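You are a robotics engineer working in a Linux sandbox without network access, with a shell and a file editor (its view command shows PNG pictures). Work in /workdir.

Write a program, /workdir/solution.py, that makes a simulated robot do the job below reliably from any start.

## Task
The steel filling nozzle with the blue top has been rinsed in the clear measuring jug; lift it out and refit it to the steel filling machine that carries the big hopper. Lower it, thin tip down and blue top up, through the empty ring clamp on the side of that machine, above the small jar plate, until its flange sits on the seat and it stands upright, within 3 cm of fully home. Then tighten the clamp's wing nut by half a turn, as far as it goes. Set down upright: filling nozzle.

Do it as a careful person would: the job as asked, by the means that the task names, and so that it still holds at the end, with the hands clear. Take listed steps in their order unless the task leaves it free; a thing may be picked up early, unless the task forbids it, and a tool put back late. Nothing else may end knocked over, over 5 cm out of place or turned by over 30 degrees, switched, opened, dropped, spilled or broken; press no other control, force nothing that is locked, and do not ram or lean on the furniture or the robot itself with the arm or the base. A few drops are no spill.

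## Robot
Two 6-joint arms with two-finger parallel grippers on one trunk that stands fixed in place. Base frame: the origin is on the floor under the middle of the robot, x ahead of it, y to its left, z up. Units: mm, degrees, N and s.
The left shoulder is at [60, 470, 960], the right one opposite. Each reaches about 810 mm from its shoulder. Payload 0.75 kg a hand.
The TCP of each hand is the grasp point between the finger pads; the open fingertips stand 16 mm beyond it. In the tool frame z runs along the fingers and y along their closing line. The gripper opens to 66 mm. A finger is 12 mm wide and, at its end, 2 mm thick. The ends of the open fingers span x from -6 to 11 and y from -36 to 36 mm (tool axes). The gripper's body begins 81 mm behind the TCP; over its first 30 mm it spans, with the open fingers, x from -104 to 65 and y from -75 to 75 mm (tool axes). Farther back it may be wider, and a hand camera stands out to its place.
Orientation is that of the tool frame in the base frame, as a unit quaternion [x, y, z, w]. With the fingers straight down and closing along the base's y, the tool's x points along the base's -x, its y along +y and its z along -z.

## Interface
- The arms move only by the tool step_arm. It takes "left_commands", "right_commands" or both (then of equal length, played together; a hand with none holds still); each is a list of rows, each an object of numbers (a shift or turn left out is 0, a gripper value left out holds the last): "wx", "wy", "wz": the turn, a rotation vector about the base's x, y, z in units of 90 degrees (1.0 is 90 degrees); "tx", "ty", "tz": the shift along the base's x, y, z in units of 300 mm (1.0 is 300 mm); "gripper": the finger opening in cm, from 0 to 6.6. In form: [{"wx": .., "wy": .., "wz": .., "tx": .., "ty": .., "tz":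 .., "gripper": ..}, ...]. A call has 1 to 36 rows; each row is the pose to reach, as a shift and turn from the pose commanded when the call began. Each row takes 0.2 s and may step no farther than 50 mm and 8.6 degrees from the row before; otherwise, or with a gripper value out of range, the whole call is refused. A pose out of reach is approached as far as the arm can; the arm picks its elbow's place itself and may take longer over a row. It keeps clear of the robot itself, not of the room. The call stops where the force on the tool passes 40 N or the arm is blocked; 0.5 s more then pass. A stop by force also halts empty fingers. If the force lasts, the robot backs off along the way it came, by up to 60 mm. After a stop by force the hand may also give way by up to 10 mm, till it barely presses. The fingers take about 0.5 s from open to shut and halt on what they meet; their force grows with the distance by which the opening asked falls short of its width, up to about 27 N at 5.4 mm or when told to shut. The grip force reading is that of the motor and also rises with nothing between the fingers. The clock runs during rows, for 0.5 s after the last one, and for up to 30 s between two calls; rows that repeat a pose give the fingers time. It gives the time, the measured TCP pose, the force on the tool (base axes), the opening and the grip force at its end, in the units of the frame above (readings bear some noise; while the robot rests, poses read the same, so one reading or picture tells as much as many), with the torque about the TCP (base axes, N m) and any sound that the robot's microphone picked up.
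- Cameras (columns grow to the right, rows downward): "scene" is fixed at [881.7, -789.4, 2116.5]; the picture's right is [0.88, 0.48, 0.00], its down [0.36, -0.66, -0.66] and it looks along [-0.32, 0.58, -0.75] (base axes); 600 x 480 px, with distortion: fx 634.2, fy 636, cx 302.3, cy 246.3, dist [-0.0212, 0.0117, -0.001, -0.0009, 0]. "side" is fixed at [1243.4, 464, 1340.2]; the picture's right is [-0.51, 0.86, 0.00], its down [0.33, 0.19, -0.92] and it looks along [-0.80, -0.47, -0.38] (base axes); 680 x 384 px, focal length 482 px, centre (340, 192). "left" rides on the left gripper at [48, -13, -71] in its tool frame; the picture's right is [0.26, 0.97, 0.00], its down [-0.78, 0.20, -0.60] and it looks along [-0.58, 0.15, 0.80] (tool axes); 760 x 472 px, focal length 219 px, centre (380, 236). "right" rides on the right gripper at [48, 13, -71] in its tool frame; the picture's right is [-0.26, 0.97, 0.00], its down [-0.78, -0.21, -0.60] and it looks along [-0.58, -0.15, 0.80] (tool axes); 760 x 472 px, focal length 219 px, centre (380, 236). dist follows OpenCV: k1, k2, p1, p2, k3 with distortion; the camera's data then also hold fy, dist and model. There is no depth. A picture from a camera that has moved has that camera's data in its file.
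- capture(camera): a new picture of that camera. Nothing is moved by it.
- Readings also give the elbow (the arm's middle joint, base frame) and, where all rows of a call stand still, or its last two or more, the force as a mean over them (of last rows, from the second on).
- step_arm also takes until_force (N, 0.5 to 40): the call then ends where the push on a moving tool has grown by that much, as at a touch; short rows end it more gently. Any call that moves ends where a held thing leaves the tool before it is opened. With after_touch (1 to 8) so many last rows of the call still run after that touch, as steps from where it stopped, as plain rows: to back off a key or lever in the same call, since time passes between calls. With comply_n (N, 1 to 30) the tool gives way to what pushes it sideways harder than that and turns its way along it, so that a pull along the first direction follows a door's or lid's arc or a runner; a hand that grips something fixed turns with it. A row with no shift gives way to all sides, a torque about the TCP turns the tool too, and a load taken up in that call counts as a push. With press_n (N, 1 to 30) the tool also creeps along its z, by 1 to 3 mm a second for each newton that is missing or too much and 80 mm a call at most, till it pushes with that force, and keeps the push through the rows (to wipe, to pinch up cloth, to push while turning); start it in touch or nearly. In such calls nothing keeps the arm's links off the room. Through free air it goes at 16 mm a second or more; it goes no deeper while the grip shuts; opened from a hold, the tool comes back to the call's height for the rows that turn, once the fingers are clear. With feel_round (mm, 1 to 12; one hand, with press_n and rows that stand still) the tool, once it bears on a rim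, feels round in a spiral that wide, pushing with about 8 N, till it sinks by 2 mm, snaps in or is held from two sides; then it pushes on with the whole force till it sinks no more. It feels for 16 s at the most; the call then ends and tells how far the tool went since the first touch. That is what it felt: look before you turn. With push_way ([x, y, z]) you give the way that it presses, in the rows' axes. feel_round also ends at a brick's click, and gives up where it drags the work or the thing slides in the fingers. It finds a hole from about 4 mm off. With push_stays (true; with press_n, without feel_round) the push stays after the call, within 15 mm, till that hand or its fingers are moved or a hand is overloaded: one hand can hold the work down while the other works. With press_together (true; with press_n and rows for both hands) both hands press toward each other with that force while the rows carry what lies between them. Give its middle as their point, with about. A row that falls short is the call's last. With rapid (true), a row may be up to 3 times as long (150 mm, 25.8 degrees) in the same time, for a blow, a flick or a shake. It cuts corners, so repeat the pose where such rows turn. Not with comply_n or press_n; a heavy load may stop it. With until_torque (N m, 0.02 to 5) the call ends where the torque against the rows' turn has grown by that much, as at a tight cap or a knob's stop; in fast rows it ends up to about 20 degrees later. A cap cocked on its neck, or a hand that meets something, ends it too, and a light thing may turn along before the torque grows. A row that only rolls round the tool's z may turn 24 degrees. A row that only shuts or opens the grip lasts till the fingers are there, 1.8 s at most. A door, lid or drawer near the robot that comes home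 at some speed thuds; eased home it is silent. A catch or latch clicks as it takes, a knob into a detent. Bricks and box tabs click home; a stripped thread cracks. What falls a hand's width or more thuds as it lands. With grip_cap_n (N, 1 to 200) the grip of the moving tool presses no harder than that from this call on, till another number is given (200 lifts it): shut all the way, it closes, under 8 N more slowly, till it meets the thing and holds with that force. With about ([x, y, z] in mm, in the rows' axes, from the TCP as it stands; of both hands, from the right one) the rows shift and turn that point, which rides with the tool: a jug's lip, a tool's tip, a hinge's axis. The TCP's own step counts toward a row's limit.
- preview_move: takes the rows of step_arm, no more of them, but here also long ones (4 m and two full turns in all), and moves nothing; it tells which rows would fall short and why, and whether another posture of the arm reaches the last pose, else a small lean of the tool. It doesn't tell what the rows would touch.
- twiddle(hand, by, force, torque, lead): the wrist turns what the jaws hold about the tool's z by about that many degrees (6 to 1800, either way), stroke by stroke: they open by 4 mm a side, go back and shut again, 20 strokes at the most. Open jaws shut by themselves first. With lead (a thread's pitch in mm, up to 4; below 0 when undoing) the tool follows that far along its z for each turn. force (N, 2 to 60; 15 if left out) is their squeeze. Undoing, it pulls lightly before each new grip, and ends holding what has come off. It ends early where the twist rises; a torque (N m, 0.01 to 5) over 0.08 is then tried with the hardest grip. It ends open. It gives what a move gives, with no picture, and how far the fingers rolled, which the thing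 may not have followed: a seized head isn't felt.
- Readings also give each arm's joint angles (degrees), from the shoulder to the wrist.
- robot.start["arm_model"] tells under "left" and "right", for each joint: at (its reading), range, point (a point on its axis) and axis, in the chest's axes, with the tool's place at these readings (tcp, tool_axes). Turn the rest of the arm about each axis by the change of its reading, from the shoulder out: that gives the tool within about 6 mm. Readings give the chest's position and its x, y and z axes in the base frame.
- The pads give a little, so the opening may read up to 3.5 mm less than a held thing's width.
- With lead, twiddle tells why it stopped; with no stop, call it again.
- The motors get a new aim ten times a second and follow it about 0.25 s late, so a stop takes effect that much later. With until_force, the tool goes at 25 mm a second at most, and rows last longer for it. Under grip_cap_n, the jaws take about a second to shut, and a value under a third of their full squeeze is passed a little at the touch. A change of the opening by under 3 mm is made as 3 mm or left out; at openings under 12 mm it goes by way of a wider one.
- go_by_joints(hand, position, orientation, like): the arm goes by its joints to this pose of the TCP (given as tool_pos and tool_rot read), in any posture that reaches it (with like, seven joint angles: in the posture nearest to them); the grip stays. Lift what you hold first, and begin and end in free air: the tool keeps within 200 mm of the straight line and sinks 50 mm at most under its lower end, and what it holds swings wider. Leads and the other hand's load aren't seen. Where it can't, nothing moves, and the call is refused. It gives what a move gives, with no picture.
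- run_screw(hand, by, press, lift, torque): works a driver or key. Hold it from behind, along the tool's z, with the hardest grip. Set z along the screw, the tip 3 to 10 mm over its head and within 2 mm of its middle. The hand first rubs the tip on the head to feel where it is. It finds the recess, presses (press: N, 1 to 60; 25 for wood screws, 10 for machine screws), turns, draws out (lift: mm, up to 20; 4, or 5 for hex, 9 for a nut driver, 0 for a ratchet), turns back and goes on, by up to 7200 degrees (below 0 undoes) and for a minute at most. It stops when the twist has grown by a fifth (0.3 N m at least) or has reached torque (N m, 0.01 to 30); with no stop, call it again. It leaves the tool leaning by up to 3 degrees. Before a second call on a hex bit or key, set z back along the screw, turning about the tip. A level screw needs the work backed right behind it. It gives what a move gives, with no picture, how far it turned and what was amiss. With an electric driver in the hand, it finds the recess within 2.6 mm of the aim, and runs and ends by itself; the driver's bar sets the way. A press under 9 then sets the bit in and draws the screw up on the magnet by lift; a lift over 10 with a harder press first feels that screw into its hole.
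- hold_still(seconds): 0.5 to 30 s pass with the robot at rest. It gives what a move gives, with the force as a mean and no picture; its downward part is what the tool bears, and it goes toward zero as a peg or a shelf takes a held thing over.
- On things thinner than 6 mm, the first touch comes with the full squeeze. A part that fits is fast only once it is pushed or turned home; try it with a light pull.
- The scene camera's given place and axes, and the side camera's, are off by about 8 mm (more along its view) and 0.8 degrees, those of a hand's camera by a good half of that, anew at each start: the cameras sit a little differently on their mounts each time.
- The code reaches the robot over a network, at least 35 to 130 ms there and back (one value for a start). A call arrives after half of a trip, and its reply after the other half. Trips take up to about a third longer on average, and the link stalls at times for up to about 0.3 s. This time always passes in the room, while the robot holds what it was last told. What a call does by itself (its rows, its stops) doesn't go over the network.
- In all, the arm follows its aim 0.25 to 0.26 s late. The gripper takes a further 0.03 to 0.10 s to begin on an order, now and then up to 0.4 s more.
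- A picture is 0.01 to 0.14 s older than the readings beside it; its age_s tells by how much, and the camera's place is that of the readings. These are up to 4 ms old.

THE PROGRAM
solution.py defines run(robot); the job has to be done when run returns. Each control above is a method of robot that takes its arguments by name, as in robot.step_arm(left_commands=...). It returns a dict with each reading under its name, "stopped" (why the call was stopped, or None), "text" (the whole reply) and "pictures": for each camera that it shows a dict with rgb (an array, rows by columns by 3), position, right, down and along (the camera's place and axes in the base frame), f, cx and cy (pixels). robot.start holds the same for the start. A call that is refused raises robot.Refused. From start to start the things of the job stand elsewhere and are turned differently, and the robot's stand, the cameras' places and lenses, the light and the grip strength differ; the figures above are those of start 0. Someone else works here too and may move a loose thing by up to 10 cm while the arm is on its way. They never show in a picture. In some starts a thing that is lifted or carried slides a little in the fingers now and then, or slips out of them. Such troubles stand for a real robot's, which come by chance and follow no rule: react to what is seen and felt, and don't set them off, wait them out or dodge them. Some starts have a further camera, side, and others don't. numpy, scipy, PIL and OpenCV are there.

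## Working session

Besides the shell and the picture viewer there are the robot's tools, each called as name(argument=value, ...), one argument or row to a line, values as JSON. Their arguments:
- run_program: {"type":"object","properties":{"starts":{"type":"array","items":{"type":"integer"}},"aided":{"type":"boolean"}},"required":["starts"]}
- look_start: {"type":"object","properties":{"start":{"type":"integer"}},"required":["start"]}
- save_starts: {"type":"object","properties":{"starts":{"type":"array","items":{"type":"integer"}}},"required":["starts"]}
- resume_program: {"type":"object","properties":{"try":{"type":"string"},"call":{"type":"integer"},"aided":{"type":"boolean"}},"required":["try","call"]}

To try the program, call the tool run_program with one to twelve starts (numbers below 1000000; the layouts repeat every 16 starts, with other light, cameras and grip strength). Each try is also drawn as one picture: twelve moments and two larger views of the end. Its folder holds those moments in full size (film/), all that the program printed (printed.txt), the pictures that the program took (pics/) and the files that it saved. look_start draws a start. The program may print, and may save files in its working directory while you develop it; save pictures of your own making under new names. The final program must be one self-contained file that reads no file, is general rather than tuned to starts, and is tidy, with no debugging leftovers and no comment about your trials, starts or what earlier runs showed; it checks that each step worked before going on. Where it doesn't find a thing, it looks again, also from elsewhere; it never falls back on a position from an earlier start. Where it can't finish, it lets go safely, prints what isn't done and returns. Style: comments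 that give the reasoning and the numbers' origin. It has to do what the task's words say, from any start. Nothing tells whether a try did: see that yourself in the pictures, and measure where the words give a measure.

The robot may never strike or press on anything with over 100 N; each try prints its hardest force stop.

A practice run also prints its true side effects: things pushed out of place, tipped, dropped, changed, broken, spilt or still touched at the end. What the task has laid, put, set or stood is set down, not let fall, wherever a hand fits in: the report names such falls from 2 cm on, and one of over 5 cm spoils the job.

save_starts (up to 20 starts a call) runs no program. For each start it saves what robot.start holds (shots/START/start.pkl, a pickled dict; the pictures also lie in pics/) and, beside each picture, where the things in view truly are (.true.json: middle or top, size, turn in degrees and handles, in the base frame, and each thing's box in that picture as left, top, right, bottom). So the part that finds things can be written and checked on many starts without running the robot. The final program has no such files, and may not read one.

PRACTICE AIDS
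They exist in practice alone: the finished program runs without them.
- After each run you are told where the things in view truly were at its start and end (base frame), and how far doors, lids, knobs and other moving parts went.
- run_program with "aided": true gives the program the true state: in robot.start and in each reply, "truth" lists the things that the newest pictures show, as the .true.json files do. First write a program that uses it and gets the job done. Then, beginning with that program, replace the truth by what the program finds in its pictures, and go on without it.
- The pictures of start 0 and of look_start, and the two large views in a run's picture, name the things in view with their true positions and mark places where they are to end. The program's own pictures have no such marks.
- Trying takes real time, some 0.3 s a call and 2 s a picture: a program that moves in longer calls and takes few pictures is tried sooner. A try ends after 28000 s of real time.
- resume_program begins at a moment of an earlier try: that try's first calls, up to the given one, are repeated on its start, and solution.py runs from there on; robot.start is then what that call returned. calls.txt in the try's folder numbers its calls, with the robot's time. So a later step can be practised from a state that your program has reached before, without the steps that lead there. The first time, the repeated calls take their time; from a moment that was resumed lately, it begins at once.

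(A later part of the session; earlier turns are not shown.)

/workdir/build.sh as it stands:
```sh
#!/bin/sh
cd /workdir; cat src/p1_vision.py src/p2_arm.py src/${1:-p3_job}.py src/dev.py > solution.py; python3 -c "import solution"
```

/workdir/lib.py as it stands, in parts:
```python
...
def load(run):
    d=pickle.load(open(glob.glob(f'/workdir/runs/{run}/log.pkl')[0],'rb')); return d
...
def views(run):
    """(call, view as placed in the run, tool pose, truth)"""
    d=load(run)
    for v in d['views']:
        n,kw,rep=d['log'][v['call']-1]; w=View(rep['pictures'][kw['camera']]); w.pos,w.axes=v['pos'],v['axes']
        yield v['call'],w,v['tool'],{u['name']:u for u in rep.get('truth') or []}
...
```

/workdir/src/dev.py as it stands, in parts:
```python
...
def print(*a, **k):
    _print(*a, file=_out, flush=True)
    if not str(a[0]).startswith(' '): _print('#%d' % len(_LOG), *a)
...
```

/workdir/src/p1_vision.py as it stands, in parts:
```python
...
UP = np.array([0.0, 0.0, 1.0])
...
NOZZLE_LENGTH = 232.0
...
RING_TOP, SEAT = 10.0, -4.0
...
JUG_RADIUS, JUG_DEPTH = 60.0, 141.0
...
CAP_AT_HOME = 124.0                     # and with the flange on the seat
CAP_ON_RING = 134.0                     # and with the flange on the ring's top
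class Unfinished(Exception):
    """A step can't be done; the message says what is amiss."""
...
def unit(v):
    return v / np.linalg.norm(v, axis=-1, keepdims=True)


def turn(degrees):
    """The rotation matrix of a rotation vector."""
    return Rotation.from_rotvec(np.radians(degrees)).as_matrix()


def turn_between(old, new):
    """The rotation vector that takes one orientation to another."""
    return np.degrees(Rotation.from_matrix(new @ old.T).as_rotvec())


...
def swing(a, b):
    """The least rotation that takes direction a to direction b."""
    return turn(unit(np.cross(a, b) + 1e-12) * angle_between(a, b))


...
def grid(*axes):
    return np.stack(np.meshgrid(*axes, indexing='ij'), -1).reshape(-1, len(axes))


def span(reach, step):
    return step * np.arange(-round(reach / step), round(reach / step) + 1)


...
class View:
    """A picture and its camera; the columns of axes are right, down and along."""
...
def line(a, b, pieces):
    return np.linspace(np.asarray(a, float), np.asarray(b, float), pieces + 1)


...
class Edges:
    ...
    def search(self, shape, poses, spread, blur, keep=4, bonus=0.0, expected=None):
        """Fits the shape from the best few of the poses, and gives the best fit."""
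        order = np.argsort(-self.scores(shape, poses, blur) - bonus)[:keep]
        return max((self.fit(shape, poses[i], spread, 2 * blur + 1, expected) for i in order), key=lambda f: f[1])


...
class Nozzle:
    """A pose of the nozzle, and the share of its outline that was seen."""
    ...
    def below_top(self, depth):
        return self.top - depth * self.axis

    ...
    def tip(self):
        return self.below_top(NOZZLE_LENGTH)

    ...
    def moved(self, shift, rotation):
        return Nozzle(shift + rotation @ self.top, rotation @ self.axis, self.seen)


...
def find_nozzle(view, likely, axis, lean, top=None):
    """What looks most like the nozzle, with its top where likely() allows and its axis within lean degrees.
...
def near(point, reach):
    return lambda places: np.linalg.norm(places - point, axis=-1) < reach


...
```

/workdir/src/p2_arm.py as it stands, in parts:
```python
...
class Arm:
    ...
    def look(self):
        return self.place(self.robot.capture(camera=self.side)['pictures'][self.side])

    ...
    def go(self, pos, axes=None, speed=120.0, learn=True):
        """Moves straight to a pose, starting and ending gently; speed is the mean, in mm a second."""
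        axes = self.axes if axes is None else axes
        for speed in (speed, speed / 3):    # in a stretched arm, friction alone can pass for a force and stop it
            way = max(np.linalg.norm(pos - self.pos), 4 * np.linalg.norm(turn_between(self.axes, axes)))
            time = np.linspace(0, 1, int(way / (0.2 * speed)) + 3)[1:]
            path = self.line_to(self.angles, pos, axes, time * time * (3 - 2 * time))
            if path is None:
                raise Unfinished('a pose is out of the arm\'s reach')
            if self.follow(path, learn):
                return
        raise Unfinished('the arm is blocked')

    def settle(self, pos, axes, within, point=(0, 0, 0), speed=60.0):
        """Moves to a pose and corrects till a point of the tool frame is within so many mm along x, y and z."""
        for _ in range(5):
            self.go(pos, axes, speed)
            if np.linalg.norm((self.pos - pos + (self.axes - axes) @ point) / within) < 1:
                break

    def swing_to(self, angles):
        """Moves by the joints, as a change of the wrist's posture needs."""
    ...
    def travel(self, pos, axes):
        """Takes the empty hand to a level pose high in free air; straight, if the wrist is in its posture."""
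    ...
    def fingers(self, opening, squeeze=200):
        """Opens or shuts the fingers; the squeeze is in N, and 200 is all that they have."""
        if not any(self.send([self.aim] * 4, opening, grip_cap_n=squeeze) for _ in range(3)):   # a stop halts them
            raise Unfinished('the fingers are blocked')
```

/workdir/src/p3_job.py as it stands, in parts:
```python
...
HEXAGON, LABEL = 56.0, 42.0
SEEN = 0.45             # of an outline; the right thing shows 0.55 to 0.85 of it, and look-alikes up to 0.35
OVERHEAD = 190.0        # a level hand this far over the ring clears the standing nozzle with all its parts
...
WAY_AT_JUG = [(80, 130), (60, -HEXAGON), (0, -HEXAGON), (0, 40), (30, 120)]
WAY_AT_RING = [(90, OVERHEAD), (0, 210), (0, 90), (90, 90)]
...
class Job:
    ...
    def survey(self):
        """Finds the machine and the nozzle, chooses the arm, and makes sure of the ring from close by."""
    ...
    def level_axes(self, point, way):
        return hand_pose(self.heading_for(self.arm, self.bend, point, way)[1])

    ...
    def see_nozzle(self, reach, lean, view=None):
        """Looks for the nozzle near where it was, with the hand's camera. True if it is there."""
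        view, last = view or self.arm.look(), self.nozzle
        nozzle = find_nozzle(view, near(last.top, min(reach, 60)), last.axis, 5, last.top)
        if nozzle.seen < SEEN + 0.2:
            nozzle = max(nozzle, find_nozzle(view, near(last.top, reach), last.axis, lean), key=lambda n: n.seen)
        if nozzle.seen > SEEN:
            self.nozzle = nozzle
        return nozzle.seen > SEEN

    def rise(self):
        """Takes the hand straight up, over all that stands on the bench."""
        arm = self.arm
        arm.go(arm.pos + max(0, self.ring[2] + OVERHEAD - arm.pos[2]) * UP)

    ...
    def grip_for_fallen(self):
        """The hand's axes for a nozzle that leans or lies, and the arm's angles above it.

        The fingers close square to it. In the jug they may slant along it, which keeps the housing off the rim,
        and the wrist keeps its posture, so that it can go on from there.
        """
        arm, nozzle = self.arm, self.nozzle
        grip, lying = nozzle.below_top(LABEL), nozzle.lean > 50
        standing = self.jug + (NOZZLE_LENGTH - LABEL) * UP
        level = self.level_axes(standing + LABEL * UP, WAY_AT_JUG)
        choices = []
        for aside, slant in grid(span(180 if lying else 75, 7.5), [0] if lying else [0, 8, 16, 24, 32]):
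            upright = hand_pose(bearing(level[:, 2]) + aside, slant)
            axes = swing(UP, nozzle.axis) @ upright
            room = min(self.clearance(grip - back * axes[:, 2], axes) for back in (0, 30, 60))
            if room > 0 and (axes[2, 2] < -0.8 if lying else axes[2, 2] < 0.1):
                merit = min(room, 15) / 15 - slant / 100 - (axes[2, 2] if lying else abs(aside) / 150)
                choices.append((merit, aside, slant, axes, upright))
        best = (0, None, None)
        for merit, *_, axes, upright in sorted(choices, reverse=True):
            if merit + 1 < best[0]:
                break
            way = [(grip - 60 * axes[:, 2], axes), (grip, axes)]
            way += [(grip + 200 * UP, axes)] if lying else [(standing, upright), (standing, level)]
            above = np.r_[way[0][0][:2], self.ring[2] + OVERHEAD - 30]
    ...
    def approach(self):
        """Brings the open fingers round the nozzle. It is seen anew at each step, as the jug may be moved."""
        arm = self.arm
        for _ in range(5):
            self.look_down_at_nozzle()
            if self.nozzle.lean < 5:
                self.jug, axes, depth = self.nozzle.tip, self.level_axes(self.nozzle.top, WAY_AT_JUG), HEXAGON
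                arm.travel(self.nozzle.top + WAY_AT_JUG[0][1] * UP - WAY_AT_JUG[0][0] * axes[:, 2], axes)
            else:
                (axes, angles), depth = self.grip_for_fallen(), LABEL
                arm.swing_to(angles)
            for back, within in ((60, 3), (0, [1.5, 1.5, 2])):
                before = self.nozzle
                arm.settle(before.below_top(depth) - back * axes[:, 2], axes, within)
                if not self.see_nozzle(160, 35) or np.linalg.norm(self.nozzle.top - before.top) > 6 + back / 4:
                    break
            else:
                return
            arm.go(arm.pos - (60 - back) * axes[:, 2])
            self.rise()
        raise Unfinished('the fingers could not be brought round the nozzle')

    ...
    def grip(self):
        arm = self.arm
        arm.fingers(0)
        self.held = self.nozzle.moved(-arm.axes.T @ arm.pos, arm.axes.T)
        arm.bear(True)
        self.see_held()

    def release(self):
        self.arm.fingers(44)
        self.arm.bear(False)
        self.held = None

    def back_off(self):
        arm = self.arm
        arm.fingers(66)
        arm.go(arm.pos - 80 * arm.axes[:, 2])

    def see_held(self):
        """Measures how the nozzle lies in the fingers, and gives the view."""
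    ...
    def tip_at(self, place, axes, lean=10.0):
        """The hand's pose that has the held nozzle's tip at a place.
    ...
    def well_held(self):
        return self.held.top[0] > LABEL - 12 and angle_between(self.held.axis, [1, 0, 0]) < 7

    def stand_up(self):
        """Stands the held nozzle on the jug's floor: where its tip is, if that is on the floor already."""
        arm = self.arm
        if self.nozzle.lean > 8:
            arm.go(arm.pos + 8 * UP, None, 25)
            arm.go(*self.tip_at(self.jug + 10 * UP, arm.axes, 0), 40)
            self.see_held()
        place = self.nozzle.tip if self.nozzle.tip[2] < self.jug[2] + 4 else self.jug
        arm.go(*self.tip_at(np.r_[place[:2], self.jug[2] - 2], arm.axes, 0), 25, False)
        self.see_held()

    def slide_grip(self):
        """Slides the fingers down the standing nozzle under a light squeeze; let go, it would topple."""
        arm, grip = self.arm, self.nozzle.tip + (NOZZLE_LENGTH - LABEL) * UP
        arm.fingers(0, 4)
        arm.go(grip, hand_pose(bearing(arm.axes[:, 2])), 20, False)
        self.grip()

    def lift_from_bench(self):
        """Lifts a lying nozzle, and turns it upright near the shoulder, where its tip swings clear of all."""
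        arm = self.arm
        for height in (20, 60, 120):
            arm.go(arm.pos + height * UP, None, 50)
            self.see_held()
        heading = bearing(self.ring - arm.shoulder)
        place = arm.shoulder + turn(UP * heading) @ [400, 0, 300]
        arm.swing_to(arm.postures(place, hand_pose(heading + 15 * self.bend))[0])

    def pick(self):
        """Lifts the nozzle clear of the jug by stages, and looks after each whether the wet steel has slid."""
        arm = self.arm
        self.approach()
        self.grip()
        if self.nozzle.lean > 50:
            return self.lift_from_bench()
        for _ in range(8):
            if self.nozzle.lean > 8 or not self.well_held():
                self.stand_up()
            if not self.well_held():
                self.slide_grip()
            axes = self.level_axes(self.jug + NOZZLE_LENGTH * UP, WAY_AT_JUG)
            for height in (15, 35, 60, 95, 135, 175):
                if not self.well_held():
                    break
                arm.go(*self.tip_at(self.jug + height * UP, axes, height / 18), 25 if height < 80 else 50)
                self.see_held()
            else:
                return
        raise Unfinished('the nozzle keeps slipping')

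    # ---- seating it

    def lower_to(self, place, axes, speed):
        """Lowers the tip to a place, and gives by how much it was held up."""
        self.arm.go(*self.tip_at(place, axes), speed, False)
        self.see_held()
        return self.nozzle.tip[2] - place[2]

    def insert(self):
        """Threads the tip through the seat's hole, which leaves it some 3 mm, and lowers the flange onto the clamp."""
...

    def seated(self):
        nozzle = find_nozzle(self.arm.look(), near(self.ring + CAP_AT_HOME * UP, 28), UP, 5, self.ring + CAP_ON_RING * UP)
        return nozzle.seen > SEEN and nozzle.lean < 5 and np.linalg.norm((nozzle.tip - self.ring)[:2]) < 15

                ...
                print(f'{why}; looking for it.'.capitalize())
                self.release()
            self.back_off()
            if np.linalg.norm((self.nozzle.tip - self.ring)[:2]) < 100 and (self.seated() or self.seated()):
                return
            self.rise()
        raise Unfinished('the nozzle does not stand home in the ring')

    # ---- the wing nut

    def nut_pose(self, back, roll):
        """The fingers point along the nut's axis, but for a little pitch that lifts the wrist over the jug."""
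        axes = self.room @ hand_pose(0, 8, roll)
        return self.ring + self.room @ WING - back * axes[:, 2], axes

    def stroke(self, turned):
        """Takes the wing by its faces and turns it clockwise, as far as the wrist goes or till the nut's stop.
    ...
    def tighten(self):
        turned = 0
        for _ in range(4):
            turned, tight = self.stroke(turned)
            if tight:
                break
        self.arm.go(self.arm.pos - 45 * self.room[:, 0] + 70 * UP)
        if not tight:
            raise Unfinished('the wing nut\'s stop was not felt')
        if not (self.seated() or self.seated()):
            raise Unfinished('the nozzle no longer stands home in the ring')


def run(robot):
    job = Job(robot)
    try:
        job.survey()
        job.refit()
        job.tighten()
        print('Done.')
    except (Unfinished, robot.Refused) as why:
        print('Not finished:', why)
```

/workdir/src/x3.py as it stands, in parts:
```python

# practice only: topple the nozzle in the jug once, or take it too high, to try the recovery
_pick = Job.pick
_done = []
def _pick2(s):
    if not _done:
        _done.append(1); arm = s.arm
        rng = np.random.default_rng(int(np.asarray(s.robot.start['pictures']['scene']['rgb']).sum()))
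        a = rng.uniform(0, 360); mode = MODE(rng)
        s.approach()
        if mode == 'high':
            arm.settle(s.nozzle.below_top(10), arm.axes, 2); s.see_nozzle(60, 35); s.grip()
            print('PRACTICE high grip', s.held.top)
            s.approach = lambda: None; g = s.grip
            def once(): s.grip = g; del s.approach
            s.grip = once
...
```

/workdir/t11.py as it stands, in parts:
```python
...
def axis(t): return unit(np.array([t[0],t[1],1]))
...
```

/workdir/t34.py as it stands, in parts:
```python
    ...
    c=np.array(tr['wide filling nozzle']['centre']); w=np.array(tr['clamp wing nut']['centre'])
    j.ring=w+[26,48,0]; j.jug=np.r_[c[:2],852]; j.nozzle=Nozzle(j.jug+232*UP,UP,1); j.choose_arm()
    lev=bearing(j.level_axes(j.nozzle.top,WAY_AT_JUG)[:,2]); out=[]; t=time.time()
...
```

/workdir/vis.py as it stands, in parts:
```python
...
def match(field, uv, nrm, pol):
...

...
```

```bash
cd /workdir; python3 -c "
import cv2, numpy as np
fs=['017_start10/fit_031','017_start10/fit_034','017_start10/fit_036','017_start10/fit_078','017_start7/fit_036','017_start4/fit_024']
out=[cv2.resize(cv2.imread('runs/%s.jpg'%f)[:,300:1244],(480,480),interpolation=cv2.INTER_AREA) for f in fs]
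cv2.imwrite('v/a.png',np.vstack([np.hstack(out[:3]),np.hstack(out[3:])]))
"; show(){ grep -v "look derr" runs/$1/dev.txt | sed -n "/  #$2 /,/  #$3 /p" | sed "s/\[(.clamp.*'lotion', \(\[[^]]*\]\).*/jug \1/; s/dq \[[^]]*\]//" | cut -c1-150; }; show 017_start10 75 86; show 017_start12 32 43; show 017_start7 30 41
```

```text
  #75 t117 go [ 655.   118.1 1197.3] err [-0.5  0.1  2. ] [ 0.  -0.2  0. ]  -+-++- F[-12   9  -4] w20.6/25
      truth [643.0, 120.0, 1117.0] tilt 3 [1000.0, 1235.0] jug [371.0, -40.0, 920.0]
     nozzle [ 634.7  121.1 1233.4] [-2.8  0.7] 0.51 lean range 5
     nozzle [ 634.4  121.2 1234.6] [-2.8  0.7] 0.45 lean range 35
  #77 t120 go [ 663.4  116.1 1169.1] err [-0.3  0.1  6.9] [-0.4 -1.1  0.1]  -+-++- F[ 0 -1  2] w20.6/24
      truth [649.0, 119.0, 1094.0] tilt 1 [977.0, 1210.0] jug [371.0, -40.0, 920.0]
     nozzle [ 643.7  118.7 1209.9] [-0.5 -0.9] 0.42 lean range 5
     nozzle [ 643.7  118.8 1210.7] [-1.2  0.4] 0.44 lean range 35
nozzle not seen
  #79 t123 go [ 663.8  116.  1139. ] err [-0.1  0.2 -0.5] [-0.3 -0.1  0. ]  -++-++ F[ 2 -3  2] w20.6/25
      truth [648.0, 120.0, 1057.0] tilt 0 [941.0, 1173.0] jug [371.0, -40.0, 920.0]
     nozzle [ 645.5  118.6 1173.3] [ 1.7 -2.6] 0.39 lean range 5
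     nozzle [ 645.7  118.5 1173.2] [ 1.  -1.6] 0.42 lean range 35
nozzle not seen
  #81 t126 go [ 663.8  116.  1117. ] err [-0.6  0.1  9.4] [-0.3 -1.  -0.1]  -++-++ F[12 -9  6] w20.6/25
      truth [648.0, 120.0, 1045.0] tilt 1 [928.0, 1161.0] jug [371.0, -40.0, 920.0]
     nozzle [ 645.   119.  1160.9] [-0.7 -0.2] 0.44 lean range 5
     nozzle [ 645.2  118.9 1161.3] [ 1.5 -1.9] 0.43 lean range 35
nozzle not seen
  #83 fingers (44,) [ 663.2  116.  1125.9] F[ 0 -2 -1] w44.4/0
  #84 fingers (66,) [ 663.2  116.  1125.6] F[-7  5 -1] w66.1/0
  #85 t132 go [ 585.9  135.4 1132.7] err [-0.4  0.8  1. ] [-0.1 -0.1 -0.1]  +-+--+ F[ 17 -12   0] w66.1/0
      truth [649.0, 120.0, 1044.0] tilt 0 [928.0, 1160.0] jug [371.0, -40.0, 920.0]
     nozzle [ 647.4  119.3 1160.6] [ 0.1 -0.1] 0.80 lean range 5
  #87 swing left [ 56.3  26.5  76.8  90.6 -55.4  10.6] [ 524.    72.2 1095.8] F[-9 18 -2] w66.1/0
  #88 fingers (40,) [ 524.    72.3 1095.9] F[-6 10  0] w39.9/0
  #89 t139 go [ 563.5   71.5 1029.8] err [-1.1 -0.4 -3. ] [0.1 0.5 0.2]  -+--++ F[-10  12   2] w39.9/0
  #90 t140 go [ 581.3   71.5 1027.3] err [-0.5  0.4 -2.6] [ 0.2  0.4 -0.3]  -+--+- F[-13  14   2] w39.9/0
  #91 t142 go [ 602.1   71.4 1024.4] err [ 0.1 -0.2 -2.9] [-0.3  0.1  0.2]  -+-++- F[-16  16   0] w39.9/0
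  #92 t143 go [ 602.1   71.5 1024.4] err [-0.3  0.5  1. ] [-0.4  0.4  0.3]  --+++- F[ 12 -14  -6] w39.9/0
  #93 fingers (0,) [ 601.6   72.4 1025.8] F[ 15 -17  -1] w6.6/30
  #94 t148 go [ 602.6   71.5 1024.3] err [ 1.   0.5 -0.2] [-1.   0.   0.4]  -+--+- F[-11   9   3] w5.9/30
  #95 t151 go [ 602.6   71.5 1024.3] err [0.8 2.3 0.1] [-0.7  0.1  0.4]  --+-+- F[ 15 -19   0] w5.9/30
  #96 t155 go [ 602.6   71.5 1024.3] err [1.4 2.5 1.1] [-0.9  0.1  0.9]  ++--+- F[-16  11   3] w6.6/30
  #97 fingers (44,) [ 603.8   74.2 1025.4] F[ 0  1 -1] w43.8/0
  #98 t159 go [ 568.5   71.5 1029.2] err [ 0.1  0.9 -0.4] [0.3 0.2 0. ]  +-+--+ F[ 15 -17  -4] w43.8/0
stroke from #86 (170, False)
  #99 swing left [ 52.1  36.4  75.   83.2 -51.8  30.9] [ 568.5   72.3 1021.4] F[-1 -1  4] w43.8/0
  #100 fingers (40,) [ 568.7   72.  1021. ] F[-6 10  2] w39.5/0
  #101 t164 go [ 563.5   71.5 1029.8] err [0.5 1.  0.7] [-0.1 -0.1  0.3]  +-+--+ F[ 15 -18  -4] w39.5/0
  #102 t166 go [ 581.3   71.5 1027.3] err [ 0.6 -0.4 -0.2] [-0.7  0.3  0.3]  -+-++- F[-14  16   0] w39.5/0
  #103 t167 go [ 602.1   71.4 1024.4] err [-0.6  0.5  0.1] [0.  0.3 0.3]  -+-++- F[-15  17   0] w39.5/0
  #104 fingers (0,) [ 602.6   71.4 1026.3] F[-7  4  4] w6.6/30
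  #105 t170 go [ 602.6   71.5 1024.3] err [-0.1  0.1  2. ] [-2.9 -0.   0.4]  -+-+-- F[-2  2  3] w7.3/30
  #107 swing left [ 48.9  40.6  66.6  84.4 -48.9  12.5] [ 603.2   72.5 1025.5] F[-1 -1  3] w44.4/0
  #108 fingers (44,) [ 603.4   72.7 1025.1] F[-2  1  2] w44.4/0
  #109 t176 go [ 568.5   71.4 1029.2] err [ 0.4 -0.4  0.1] [ 0.   0.1 -0.2]  +-+--+ F[ 16 -18  -3] w44.4/0
stroke from #98 (180, np.True_)
  #110 t178 go [ 523.9   71.1 1099.2] err [-0.8  0.3 -0.6] [0.  0.1 0.1]  +-++-- F[ 10 -11  -4] w44.4/0
      truth [649.0, 119.0, 1044.0] tilt 0 [928.0, 1160.0] jug [371.0, -40.0, 920.0]
     nozzle [ 648.4  120.8 1158.9] [1.  0.6] 0.65 lean range 5
Done.
calls 111 real 249 s
  #32 fingers (0,) [ 459.9   14.5 1019. ] F[ 4 -5  0] w25.0/32
      truth [433.0, 23.0, 957.0] tilt 28 [843.0, 1072.0] jug [411.0, 6.0, 920.0]
     nozzle [ 479.4   16.7 1057.5] [27.  -0.8] 0.60 lean range 5
     nozzle [ 479.4   16.7 1057.5] [27.  -0.8] 0.60 lean range 35
slid [ 0.9 -2.8 -1.6] 1.1 deg tip [369.9  19.9 853. ]
  #34 t51 go [ 458.6   16.1 1026.5] err [-0.8  0.9  8.4] [-0.9 -0.3  0.3]  +--+-- F[  0   3 -12] w26.4/32
  #35 t55 go [ 403.8   14.8 1042. ] err [-0.3 -1.5  7.6] [-2.1  0.3 -0. ]  +++--+ F[ 3 -5  6] w26.3/32
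      truth [403.0, 19.0, 968.0] tilt 11 [848.0, 1087.0] jug [411.0, 6.0, 920.0]
     nozzle [ 403.9   14.1 1041.3] [-0.2  2. ] 0.39 lean range 5
     nozzle [ 417.1   11.  1079.6] [10.3 -2. ] 0.73 lean range 35
slid [-10.9   0.8  17.9] 10.9 deg tip [375.4  18.9 851.5]
  #37 t58 go [ 395.3   19.6 1041.5] err [-2.4 -2.1  9.3] [-2.  -0.  -0.4]  +++--+ F[ 4 -7  9] w26.5/32
      truth [397.0, 22.0, 969.0] tilt 7 [850.0, 1088.0] jug [411.0, 6.0, 920.0]
     nozzle [ 405.3   16.4 1081.5] [ 7.  -1.1] 0.78 lean range 5
slid [-0.3  0.   4. ] 7.7 deg tip [377.   21.  851.3]
stand_up from #33 lean 7.1
  #39 fingers (0, 4) [ 395.    19.7 1050.1] F[ 2 -4  9] w27.2/5
  #40 t62 go [ 377.    21.  1041.3] err [ 0.8  1.6 10.2] [-1.  -0.7  0.5]  +-++-- F[  7 -15   1] w26.6/4
  #41 fingers (0,) [ 377.6   23.4 1051.6] F[  6 -13  -2] w26.3/31
      truth [388.0, 25.0, 970.0] tilt 3 [853.0, 1087.0] jug [411.0, 6.0, 920.0]
     nozzle [ 386.7   22.2 1083.9] [2.3 0.3] 0.73 lean range 5
slid [  4.    3.8 -17.9] 4.8 deg tip [377.2  21.  852.1]
slide_grip from #38 held [33.5 -0.2 10.8] [-0.4  3. ] lean 2.4
  #43 t68 go [ 394.7   16.4 1057.2] err [ 1.   1.3 -3. ] [-0.4  0.7  0.2]  ++-+-- F[-4 19 -2] w26.3/31
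  #30 fingers (0,) [ 537.6  -35.9 1024.6] F[ 14 -20   0] w24.8/33
      truth [495.0, -49.0, 957.0] tilt 28 [842.0, 1073.0] jug [472.0, -62.0, 920.0]
     nozzle [ 557.1  -32.7 1061.1] [26.2  4.6] 0.69 lean range 5
  #32 t49 go [ 536.5  -35.9 1032.6] err [0.9 2.  0.8] [-0.1  0.2  0. ]  ---+-- F[  3  -2 -11] w24.5/33
  #33 t52 go [ 481.3  -42.2 1051.1] err [-0.8 -0.7 -2.4] [-0.4  0.5 -0. ]  +-+--+ F[ 13 -20  -8] w23.2/33
      truth [476.0, -53.0, 971.0] tilt 8 [852.0, 1091.0] jug [472.0, -62.0, 920.0]
     nozzle [ 470.7  -39.3 1087. ] [-0.7  2.7] 0.39 lean range 5
     nozzle [ 470.8  -40.  1087.2] [-6.7  3.5] 0.54 lean range 35
slid [-4.5  0.8 -9.3] 7.8 deg tip [497.9 -54.3 857.2]
  #35 t55 go [ 485.6  -43.8 1041.4] err [ 0.  -1.1  4.9] [-0.9 -0.4 -0.1]  -+-++- F[-9 11 -1] w23.2/32
      truth [474.0, -52.0, 968.0] tilt 3 [850.0, 1086.0] jug [472.0, -62.0, 920.0]
     nozzle [ 479.5  -42.2 1084.8] [-1.3  2.4] 0.44 lean range 5
     nozzle [ 479.4  -45.1 1082.5] [-1.5  1.3] 0.44 lean range 35
nozzle not seen
stand_up from #31 lean 1.0
  #37 fingers (0, 4) [ 484.8  -45.8 1045.7] F[-8 11 -1] w23.6/6
  #38 t62 go [ 484.2  -46.7 1044. ] err [-0.5  0.1  2.3] [-0.4  0.   0. ]  +++--+ F[0 2 4] w23.6/5
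  #39 fingers (0,) [ 483.6  -46.6 1046.3] F[-1  3  4] w23.2/32
      truth [475.0, -53.0, 968.0] tilt 3 [851.0, 1086.0] jug [472.0, -62.0, 920.0]
     nozzle [ 478.1  -44.8 1083.6] [-1.8  1.8] 0.68 lean range 5
slide_grip from #36 held [39.  -0.9 -3.9] [-0.4 -2.4] lean 2.6
  #41 t67 go [ 485.   -43.4 1058.9] err [ 0.5 -0.8 -3.5] [-0.1  0.7  0. ]  ++-+-- F[-8 20 -3] w23.2/31
```

View /workdir/v/a.png

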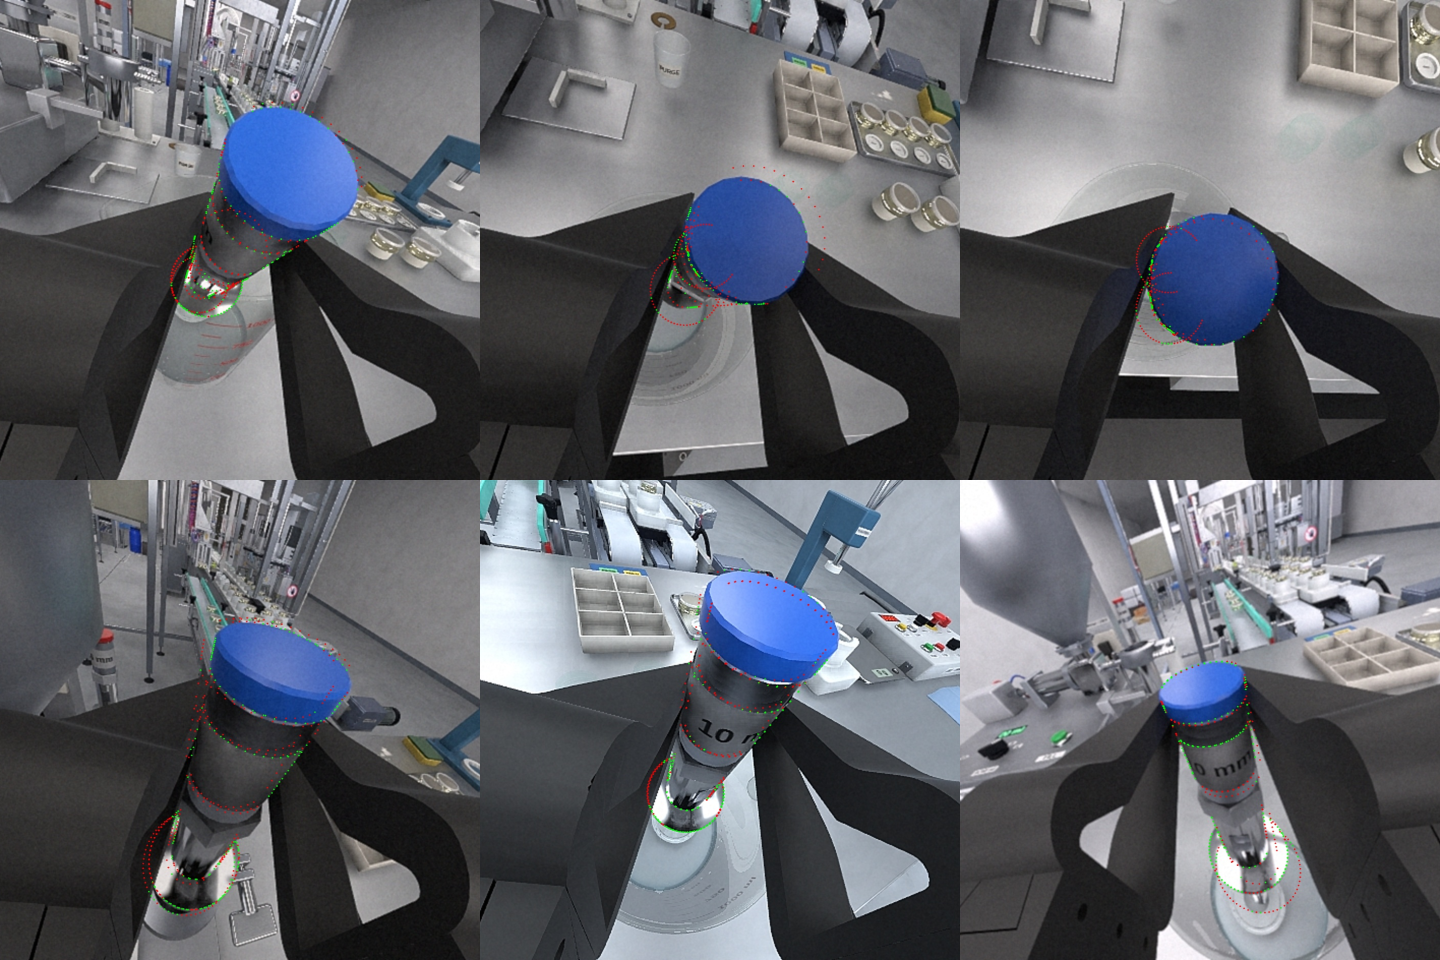

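```bash
cd /workdir
cat > t35.py <<'E'
"""collects nozzle-fit calls (view + arguments as in the run) for offline tests"""
from lib import *
import re
out=[]
for run in sorted(glob.glob('/workdir/runs/01[67]_*')):
    run=run.split('/')[-1]; txt=open(f'/workdir/runs/{run}/dev.txt').read()
    fits={}; cur=None; w=66; ws={}
    for l in txt.split('\n'):
        m=re.search(r' w([\d.]+)/',l)
        if m: w=float(m.group(1))
        m=re.match(r'  #(\d+) look',l)
        if m: cur=int(m.group(1)); ws[cur]=w
        m=re.match(r'     nozzle \[(.*?)\] \[(.*?)\] ([\d.]+)',l)
        if m and cur: fits.setdefault(cur,[]).append((np.array(m.group(1).split(),float),np.radians(np.array(m.group(2).split(),float)),float(m.group(3))))
    held=None
    for call,v,tool,tr in views(run):
        if call not in fits: continue
        top,a,seen=max(fits[call],key=lambda f:f[2]); n=Nozzle(top,np.r_[a,np.sqrt(1-a@a)],seen)
        if ws[call]<36 and held is not None:
            v.rgb=v.rgb.astype(np.uint8); v.grey=None
            out.append((run,call,v.__dict__,tool,held.moved(*tool).__dict__,n.__dict__,tr.get('wide filling nozzle')))
        if seen>.45: held=n.moved(-tool[1].T@tool[0],tool[1].T)
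pickle.dump(out,open('held.pkl','wb')); print(len(out))
E
python3 t35.py
cat > t36.py <<'E'
from lib import *
D=pickle.load(open('held.pkl','rb'))
def mk(d):
    v=View.__new__(View); v.__dict__.update(d); v.rgb=v.rgb.astype(np.float32); v.grey=cv2.cvtColor(v.rgb,cv2.COLOR_RGB2GRAY); return v
Y=[]
for run,call,d,tool,exp,got,tr in D:
    g=Nozzle(**got); h=g.moved(-tool[1].T@tool[0],tool[1].T)
    if g.seen>.58: Y.append((h.top[1],np.degrees(h.axis[1])))
    else: print(run,call,'%.2f'%g.seen,h.top,np.degrees(h.axis[1:]),'lean %.0f'%g.lean,'true',tr and tr['tilt'])
print(np.percentile(Y,[0,5,50,95,100],axis=0))
E
python3 t36.py
```

```text
260
016_start14 28 0.57 [ 37.6  -0.4 -16.1] [-0.6 -3.8] lean 0 true 1
016_start14 38 0.58 [ 37.   -0.2 -16.5] [-0.4 -4.2] lean 0 true 0
017_start1 34 0.57 [ 40.2   3.9 -19.8] [  4.2 -26.6] lean 1 true 1
017_start1 36 0.56 [ 41.    3.8 -18.3] [  4.  -24.8] lean 2 true 2
017_start1 62 0.58 [32.1 -0.1 -6.5] [-0.4 -6.5] lean 9 true 9
017_start1 68 0.56 [31.9 -0.2 -6.2] [-0.4 -6.4] lean 7 true 7
017_start1 70 0.58 [32.1 -0.1 -6.5] [-0.3 -6.6] lean 5 true 5
017_start10 31 0.50 [ 36.8   1.6 -21.1] [  1.5 -30.3] lean 30 true 30
017_start10 34 0.47 [ 19.9   1.5 -24.7] [ -3.8 -42.2] lean 17 true 8
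017_start10 36 0.45 [ 13.8  -0.6 -31.1] [ -2.7 -31.8] lean 13 true 8
017_start10 41 0.56 [ 37.4   1.5 -16.6] [ 1.6 -9. ] lean 10 true 10
017_start10 44 0.56 [ 37.3   1.  -16.8] [ 0.8 -9.3] lean 1 true 1
017_start10 46 0.58 [ 37.5   0.9 -16. ] [ 0.7 -8.2] lean 1 true 1
017_start10 64 0.55 [ 37.3   0.6 -14.5] [ 0.2 -4.1] lean 0 true 0
017_start10 66 0.48 [ 35.1   0.3 -20.7] [ 0.2 -5.9] lean 8 true 8
017_start10 68 0.50 [ 34.    0.3 -20.3] [ 0.  -5.8] lean 7 true 7
017_start10 74 0.48 [ 35.2   0.3 -20.8] [ 0.2 -6. ] lean 5 true 5
017_start10 76 0.51 [ 34.    0.3 -20.4] [ 0.  -5.9] lean 3 true 3
017_start10 78 0.44 [ 35.    0.3 -20.6] [ 0.1 -5.9] lean 1 true 1
017_start10 80 0.42 [ 34.3   0.6 -20.3] [ 1.6 -4.3] lean 2 true 0
017_start10 82 0.44 [ 34.    0.4 -20. ] [ 0.5 -5.4] lean 1 true 1
017_start14 36 0.56 [20.  -1.2 -6.1] [-1.4 -5.5] lean 1 true 1
017_start14 58 0.58 [ 33.9  -0.1 -12.6] [-0.  -2.5] lean 0 true 0
017_start14 68 0.58 [ 34.   -0.1 -12.8] [-0.1 -2.5] lean 1 true 0
017_start4 14 0.56 [ 9.  -0.4  1.4] [-0.9  0.5] lean 1 true 0
017_start4 50 0.56 [ 29.8  -0.4 -11. ] [-0.4 -1.9] lean 7 true 8
017_start7 34 0.54 [ 37.2   0.2 -14.2] [  0.5 -16.2] lean 8 true 8
017_start7 36 0.44 [ 37.1  -1.5 -15.4] [ -0.4 -17.6] lean 3 true 3
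[[-1.4 -1.7]
 [-0.9 -0.7]
 [-0.2 -0.2]
 [ 0.7  0.5]
 [85.8 56.5]]
```

```bash
cd /workdir; python3 - <<'E'
p='/workdir/src/p3_job.py'; s=open(p).read()
s=s.replace('''            nozzle = max(nozzle, find_nozzle(view, near(last.top, reach), last.axis, lean), key=lambda n: n.seen)
''','''            other = find_nozzle(view, near(last.top, reach), last.axis, lean)
            if other.seen > max(nozzle.seen, SEEN) + 0.05:      # a wider search meets more look-alikes
                nozzle = other
''')
s=s.replace("grid(span(180 if lying else 75, 7.5), [0] if lying else [0, 8, 16, 24, 32])","grid(span(180 if lying else 90, 7.5), [0] if lying else [0, 8, 16, 24])")
s=s.replace("merit = min(room, 15) / 15 - slant / 100 - (axes[2, 2] if lying else abs(aside) / 150)","merit = 1 + min(room, 12) / 12 - (slant / 22) ** 2 - (axes[2, 2] if lying else abs(aside) / 200)")
s=s.replace('''        The fingers close square to it. In the jug they may slant along it, which keeps the housing off the rim,
        and the wrist keeps its posture, so that it can go on from there.
''','''        The fingers close square to it. In the jug they may slant along it, which keeps the housing off the rim,
        but the cap then hides more from the camera. The wrist keeps its posture, so that it can go on from there.
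''')
s=s.replace('''            else:
                (axes, angles), depth = self.grip_for_fallen(), LABEL
                arm.swing_to(angles)
            for back, within in ((60, 3), (0, [1.5, 1.5, 2])):
                before = self.nozzle
                arm.settle(before.below_top(depth) - back * axes[:, 2], axes, within)
''','''            else:
                if 12 < self.nozzle.lean < 50:      # it rests on the jug's rim, which tells where the jug is now
                    on_rim = self.nozzle.tip + self.nozzle.axis * JUG_DEPTH / self.nozzle.axis[2]
                    self.jug[:2] = on_rim[:2] - (JUG_RADIUS - 16) * unit(self.nozzle.axis[:2])
                (axes, angles), depth = self.grip_for_fallen(), LABEL
                arm.swing_to(angles)
            planned = self.nozzle.axis
            for back, within in ((60, 3), (25, 3), (0, [1.5, 1.5, 2])):
                before = self.nozzle
                if depth == LABEL:
                    axes, planned = swing(planned, before.axis) @ axes, before.axis
                arm.settle(before.below_top(depth) - back * axes[:, 2], axes, within)
''')
a=s.index("    def stand_up(self):"); b=s.index("    def lift_from_bench(self):")
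s=s[:a]+'''    def stand_up(self):
        """Stands the held nozzle on the jug's floor. It turns about its tip, so the gasket there is not dragged."""
        arm, axes = self.arm, self.arm.axes
        foot = np.r_[self.nozzle.tip[:2], self.jug[2] - 2]
        # By the jug's wall it leans some degrees inward, which keeps its flange off that wall.
        spin = turn_between(np.eye(3), swing(self.nozzle.axis, self.jug + 450 * UP - foot))
        for share in line(0, 1, int(np.linalg.norm(spin) / 10) + 1)[1:]:
            turned = turn(share * spin) @ axes
            arm.go(foot - turned @ self.held.tip, turned, 30, False)
        self.see_held()

    def slide_grip(self):
        """Slides the fingers down the standing nozzle under a light squeeze; let go, it would topple."""
        arm, held = self.arm, self.held
        axes = swing(arm.axes[:, 0], self.nozzle.axis) @ arm.axes
        pads = held.below_top(held.top[0] / held.axis[0])
        arm.fingers(0, 4)
        # The soft arm stops some 8 mm short against the pads' friction.
        arm.go(self.nozzle.below_top(LABEL + 8) - axes @ pads, axes, 20, False)
        self.grip()

'''+s[b:]
a=s.index("            axes = self.level_axes(self.jug + NOZZLE_LENGTH * UP, WAY_AT_JUG)\n            for height in (15"); b=s.index("            else:\n                return\n        raise Unfinished('the nozzle keeps")
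s=s[:a]+'''            axes = self.level_axes(self.jug + NOZZLE_LENGTH * UP, WAY_AT_JUG)
            for height in (15, 35, 60, 95, 135, 175):
                if not self.well_held():
                    break
                if height < 20:     # straight up out of the gasket, then over the jug's middle
                    arm.go(arm.pos + height * UP, None, 25)
                else:
                    arm.go(*self.tip_at(self.jug + height * UP, axes, height / 18), 25 if height < 80 else 50)
                self.see_held()
'''+s[b:]
a=s.index("    def seated(self):"); b=s.index("    # ---- the wing nut")
s=s[:a]+'''    def at_ring(self):
        return np.linalg.norm((self.nozzle.tip - self.ring)[:2]) < 100

    def seated(self):
        """Whether the nozzle stands upright and home in the ring, as seen from here or else from above."""
        arm, axes = self.arm, self.level_axes(self.ring, WAY_AT_RING)
        for back in (None, 90, 140):
            if back:
                self.rise()
                arm.travel(self.ring + OVERHEAD * UP - back * axes[:, 2], axes)
            nozzle = find_nozzle(arm.look(), near(self.ring + CAP_AT_HOME * UP, 28), UP, 5, self.ring + CAP_ON_RING * UP)
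            if nozzle.seen > SEEN and nozzle.lean < 5 and np.linalg.norm((nozzle.tip - self.ring)[:2]) < 15:
                return True
        return False

    def refit(self):
        for _ in range(5):
            try:
                self.pick()
                self.insert()
            except Lost as why:
                print(f'{why}; looking for it.'.capitalize())
                self.release()
            self.back_off()
            if self.at_ring() and self.seated():
                return
            self.rise()
        raise Unfinished('the nozzle does not stand home in the ring')

'''+s[b:]
s=s.replace("        if not (self.seated() or self.seated()):\n","        if not self.seated():\n")
a=s.index("def run(robot):")
s=s[:a].rstrip()+'''

    # ---- giving up

    def put_back(self):
        """Leaves the held nozzle in the seat if its tip is in there, and else takes it back to the jug."""
        arm = self.arm
        self.see_held()
        if self.at_ring() and self.nozzle.tip[2] < self.ring[2] + SEAT - 10:
            self.lower_to(self.ring + (CAP_ON_RING - NOZZLE_LENGTH - 4) * UP, arm.axes, 15)
        elif np.linalg.norm((self.nozzle.tip - self.jug)[:2]) < JUG_RADIUS:
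            self.stand_up()
        elif self.nozzle.lean > 50:
            arm.go(arm.pos + (self.jug[2] + 25 - self.nozzle.below_top(LABEL)[2]) * UP, None, 30, False)
        else:
            arm.go(arm.pos + max(0, self.ring[2] + 30 - self.nozzle.tip[2]) * UP, None, 30)
            arm.go(*self.tip_at(self.jug + 180 * UP, self.level_axes(self.jug + NOZZLE_LENGTH * UP, WAY_AT_JUG)), 60)
            self.lower_to(self.jug + 60 * UP, arm.axes, 50)
            self.stand_up()

    def let_go(self):
        """Sets down what is held and takes the hand away; each step is tried, whatever came of the one before."""
        if self.arm:
            for step in [self.put_back] * bool(self.held) + [self.release, self.back_off, self.rise]:
                try:
                    step()
                except (Unfinished, self.robot.Refused) as why:
                    print(f'While letting go: {why}.')


def run(robot):
    job = Job(robot)
    to_do = 'the nozzle is not refitted and the wing nut is not tightened'
    try:
        job.survey()
        job.refit()
        to_do = 'the nozzle was seated, but the clamp is not known to be tight on it'
        job.tighten()
        print('Done: the nozzle stands in the ring clamp, and the wing nut is at its stop.')
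    except (Unfinished, robot.Refused) as why:
        job.let_go()
        print(f'Not done: {to_do} ({why}).')
'''
open(p,'w').write(s)
p='/workdir/src/p2_arm.py'; s=open(p).read()
s=s.replace("for speed in (speed, speed / 3):    # in a stretched arm, friction alone can pass for a force and stop it","for speed in (speed, speed / 2, speed / 3):     # in a stretched arm, mere friction can pass for a force")
open(p,'w').write(s)
E
./build.sh; sed -i 's/j.choose_arm()/j.stand_aside=lambda a:0; j.choose_arm()/' t34.py; (python3 t34.py 0 1 2 3 4 5 6  > o1.txt 2>&1 &  python3 t34.py 7 8 10 11 13 14 > o2.txt 2>&1; wait); cat o1.txt o2.txt
```

```text
0 left 1 lev 0 0:(-15,8,r12) 30:(+0,8,r14) 60:(+0,8,r13) 90:(+15,0,r13) 120:(+8,8,r15) 150:(+15,16,r13) 180:(+0,24,r20) 210:(-37,8,r15) 240:(-7,8,r15) 270:(-15,0,r13) 300:(-7,8,r14) 330:(-7,8,r13) 0.5s
1 left 1 lev -6 0:(-15,8,r13) 30:(+0,8,r12) 60:(-7,0,r12) 90:(+15,0,r12) 120:(+15,8,r15) 150:(+0,24,r16) 180:(+0,24,r19) 210:(-30,8,r16) 240:(+0,8,r16) 270:(-7,0,r13) 300:(-15,0,r0) 330:(-22,-0,r4) 1.4s
2 left 1 lev -2 0:(-15,8,r12) 30:(+0,8,r13) 60:(+0,8,r12) 90:(+15,8,r18) 120:(+15,8,r13) 150:(+0,24,r15) 180:(-7,24,r19) 210:(-15,16,r12) 240:(-7,8,r14) 270:(-7,0,r12) 300:(+0,8,r14) 330:(+0,8,r14) 0.8s
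3 left 1 lev -14 0:(-7,8,r13) 30:(-7,8,r13) 60:(+0,0,r12) 90:(+0,8,r12) 120:(+0,16,r12) 150:(+0,24,r18) 180:(-30,16,r13) 210:(-22,8,r15) 240:(+0,8,r13) 270:(+0,0,r13) 300:(-22,8,r13) 330:(-30,8,r11) 0.6s
4 right -1 lev 2 0:(+15,8,r12) 30:(+0,8,r14) 60:(+0,8,r14) 90:(+8,0,r12) 120:(+8,8,r14) 150:(+15,16,r12) 180:(+8,24,r19) 210:(+0,24,r15) 240:(-15,8,r13) 270:(-15,8,r18) 300:(+0,8,r12) 330:(+0,8,r13) 0.9s
5 left 1 lev -14 0:(-7,8,r13) 30:(-7,8,r13) 60:(+0,0,r12) 90:(+0,8,r12) 120:(+0,16,r12) 150:(+0,24,r18) 180:(-30,16,r13) 210:(-22,8,r15) 240:(+0,8,r13) 270:(-15,8,r12) 300:(-30,8,r12) 330:(-22,8,r10) 0.8s
6 left 1 lev -16 0:(+0,8,r12) 30:(-7,8,r14) 60:(+0,0,r13) 90:(+15,8,r13) 120:(+8,16,r12) 150:(+0,24,r19) 180:(-30,16,r12) 210:(-22,8,r15) 240:(-22,0,r12) 270:(+0,0,r12) 300:(-15,8,r14) 330:(+8,8,r13) 0.6s
7 left 1 lev -12 0:(-15,8,r14) 30:(+8,8,r12) 60:(+0,0,r11) 90:(+23,0,r12) 120:(+15,8,r16) 150:(+0,24,r18) 180:(+0,24,r19) 210:(-22,8,r16) 240:(+0,8,r13) 270:(+0,0,r13) 300:(-22,0,r1) 330:(-15,-0,r4) 1.4s
8 left 1 lev -4 0:(-15,8,r12) 30:(+0,8,r13) 60:(-7,0,r12) 90:(+15,0,r13) 120:(+8,8,r16) 150:(+0,24,r16) 180:(+0,24,r19) 210:(-30,8,r16) 240:(+0,8,r16) 270:(-7,0,r13) 300:(-30,8,r13) 330:(-30,8,r10) 1.0s
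10 left 1 lev -6 0:(-15,8,r13) 30:(+0,8,r12) 60:(-7,0,r12) 90:(+0,8,r12) 120:(+0,16,r12) 150:(+0,24,r16) 180:(-37,16,r13) 210:(-30,8,r16) 240:(+0,8,r16) 270:(-7,0,r13) 300:(-22,8,r14) 330:(-15,8,r11) 0.6s
11 left 1 lev -4 0:(-15,8,r12) 30:(+0,8,r13) 60:(+0,8,r13) 90:(+15,0,r13) 120:(+15,8,r14) 150:(+0,24,r16) 180:(-7,24,r20) 210:(-30,8,r16) 240:(+0,8,r16) 270:(-7,0,r13) 300:(+0,8,r15) 330:(+0,8,r13) 0.7s
13 left 1 lev -6 0:(-15,8,r13) 30:(+0,8,r12) 60:(-7,0,r12) 90:(+15,0,r12) 120:(+0,16,r12) 150:(+0,24,r16) 180:(-37,16,r13) 210:(-30,8,r16) 240:(+0,8,r16) 270:(-7,0,r13) 300:(-22,8,r14) 330:(-7,8,r12) 0.6s
14 right 1 lev 10 0:(+8,8,r12) 30:(+0,8,r12) 60:(+0,8,r12) 90:(+8,8,r18) 120:(+15,8,r12) 150:(+8,16,r12) 180:(-22,24,r19) 210:(-30,16,r11) 240:(-15,8,r16) 270:(-22,0,r13) 300:(+8,0,r13) 330:(-7,8,r13) 1.1s
```

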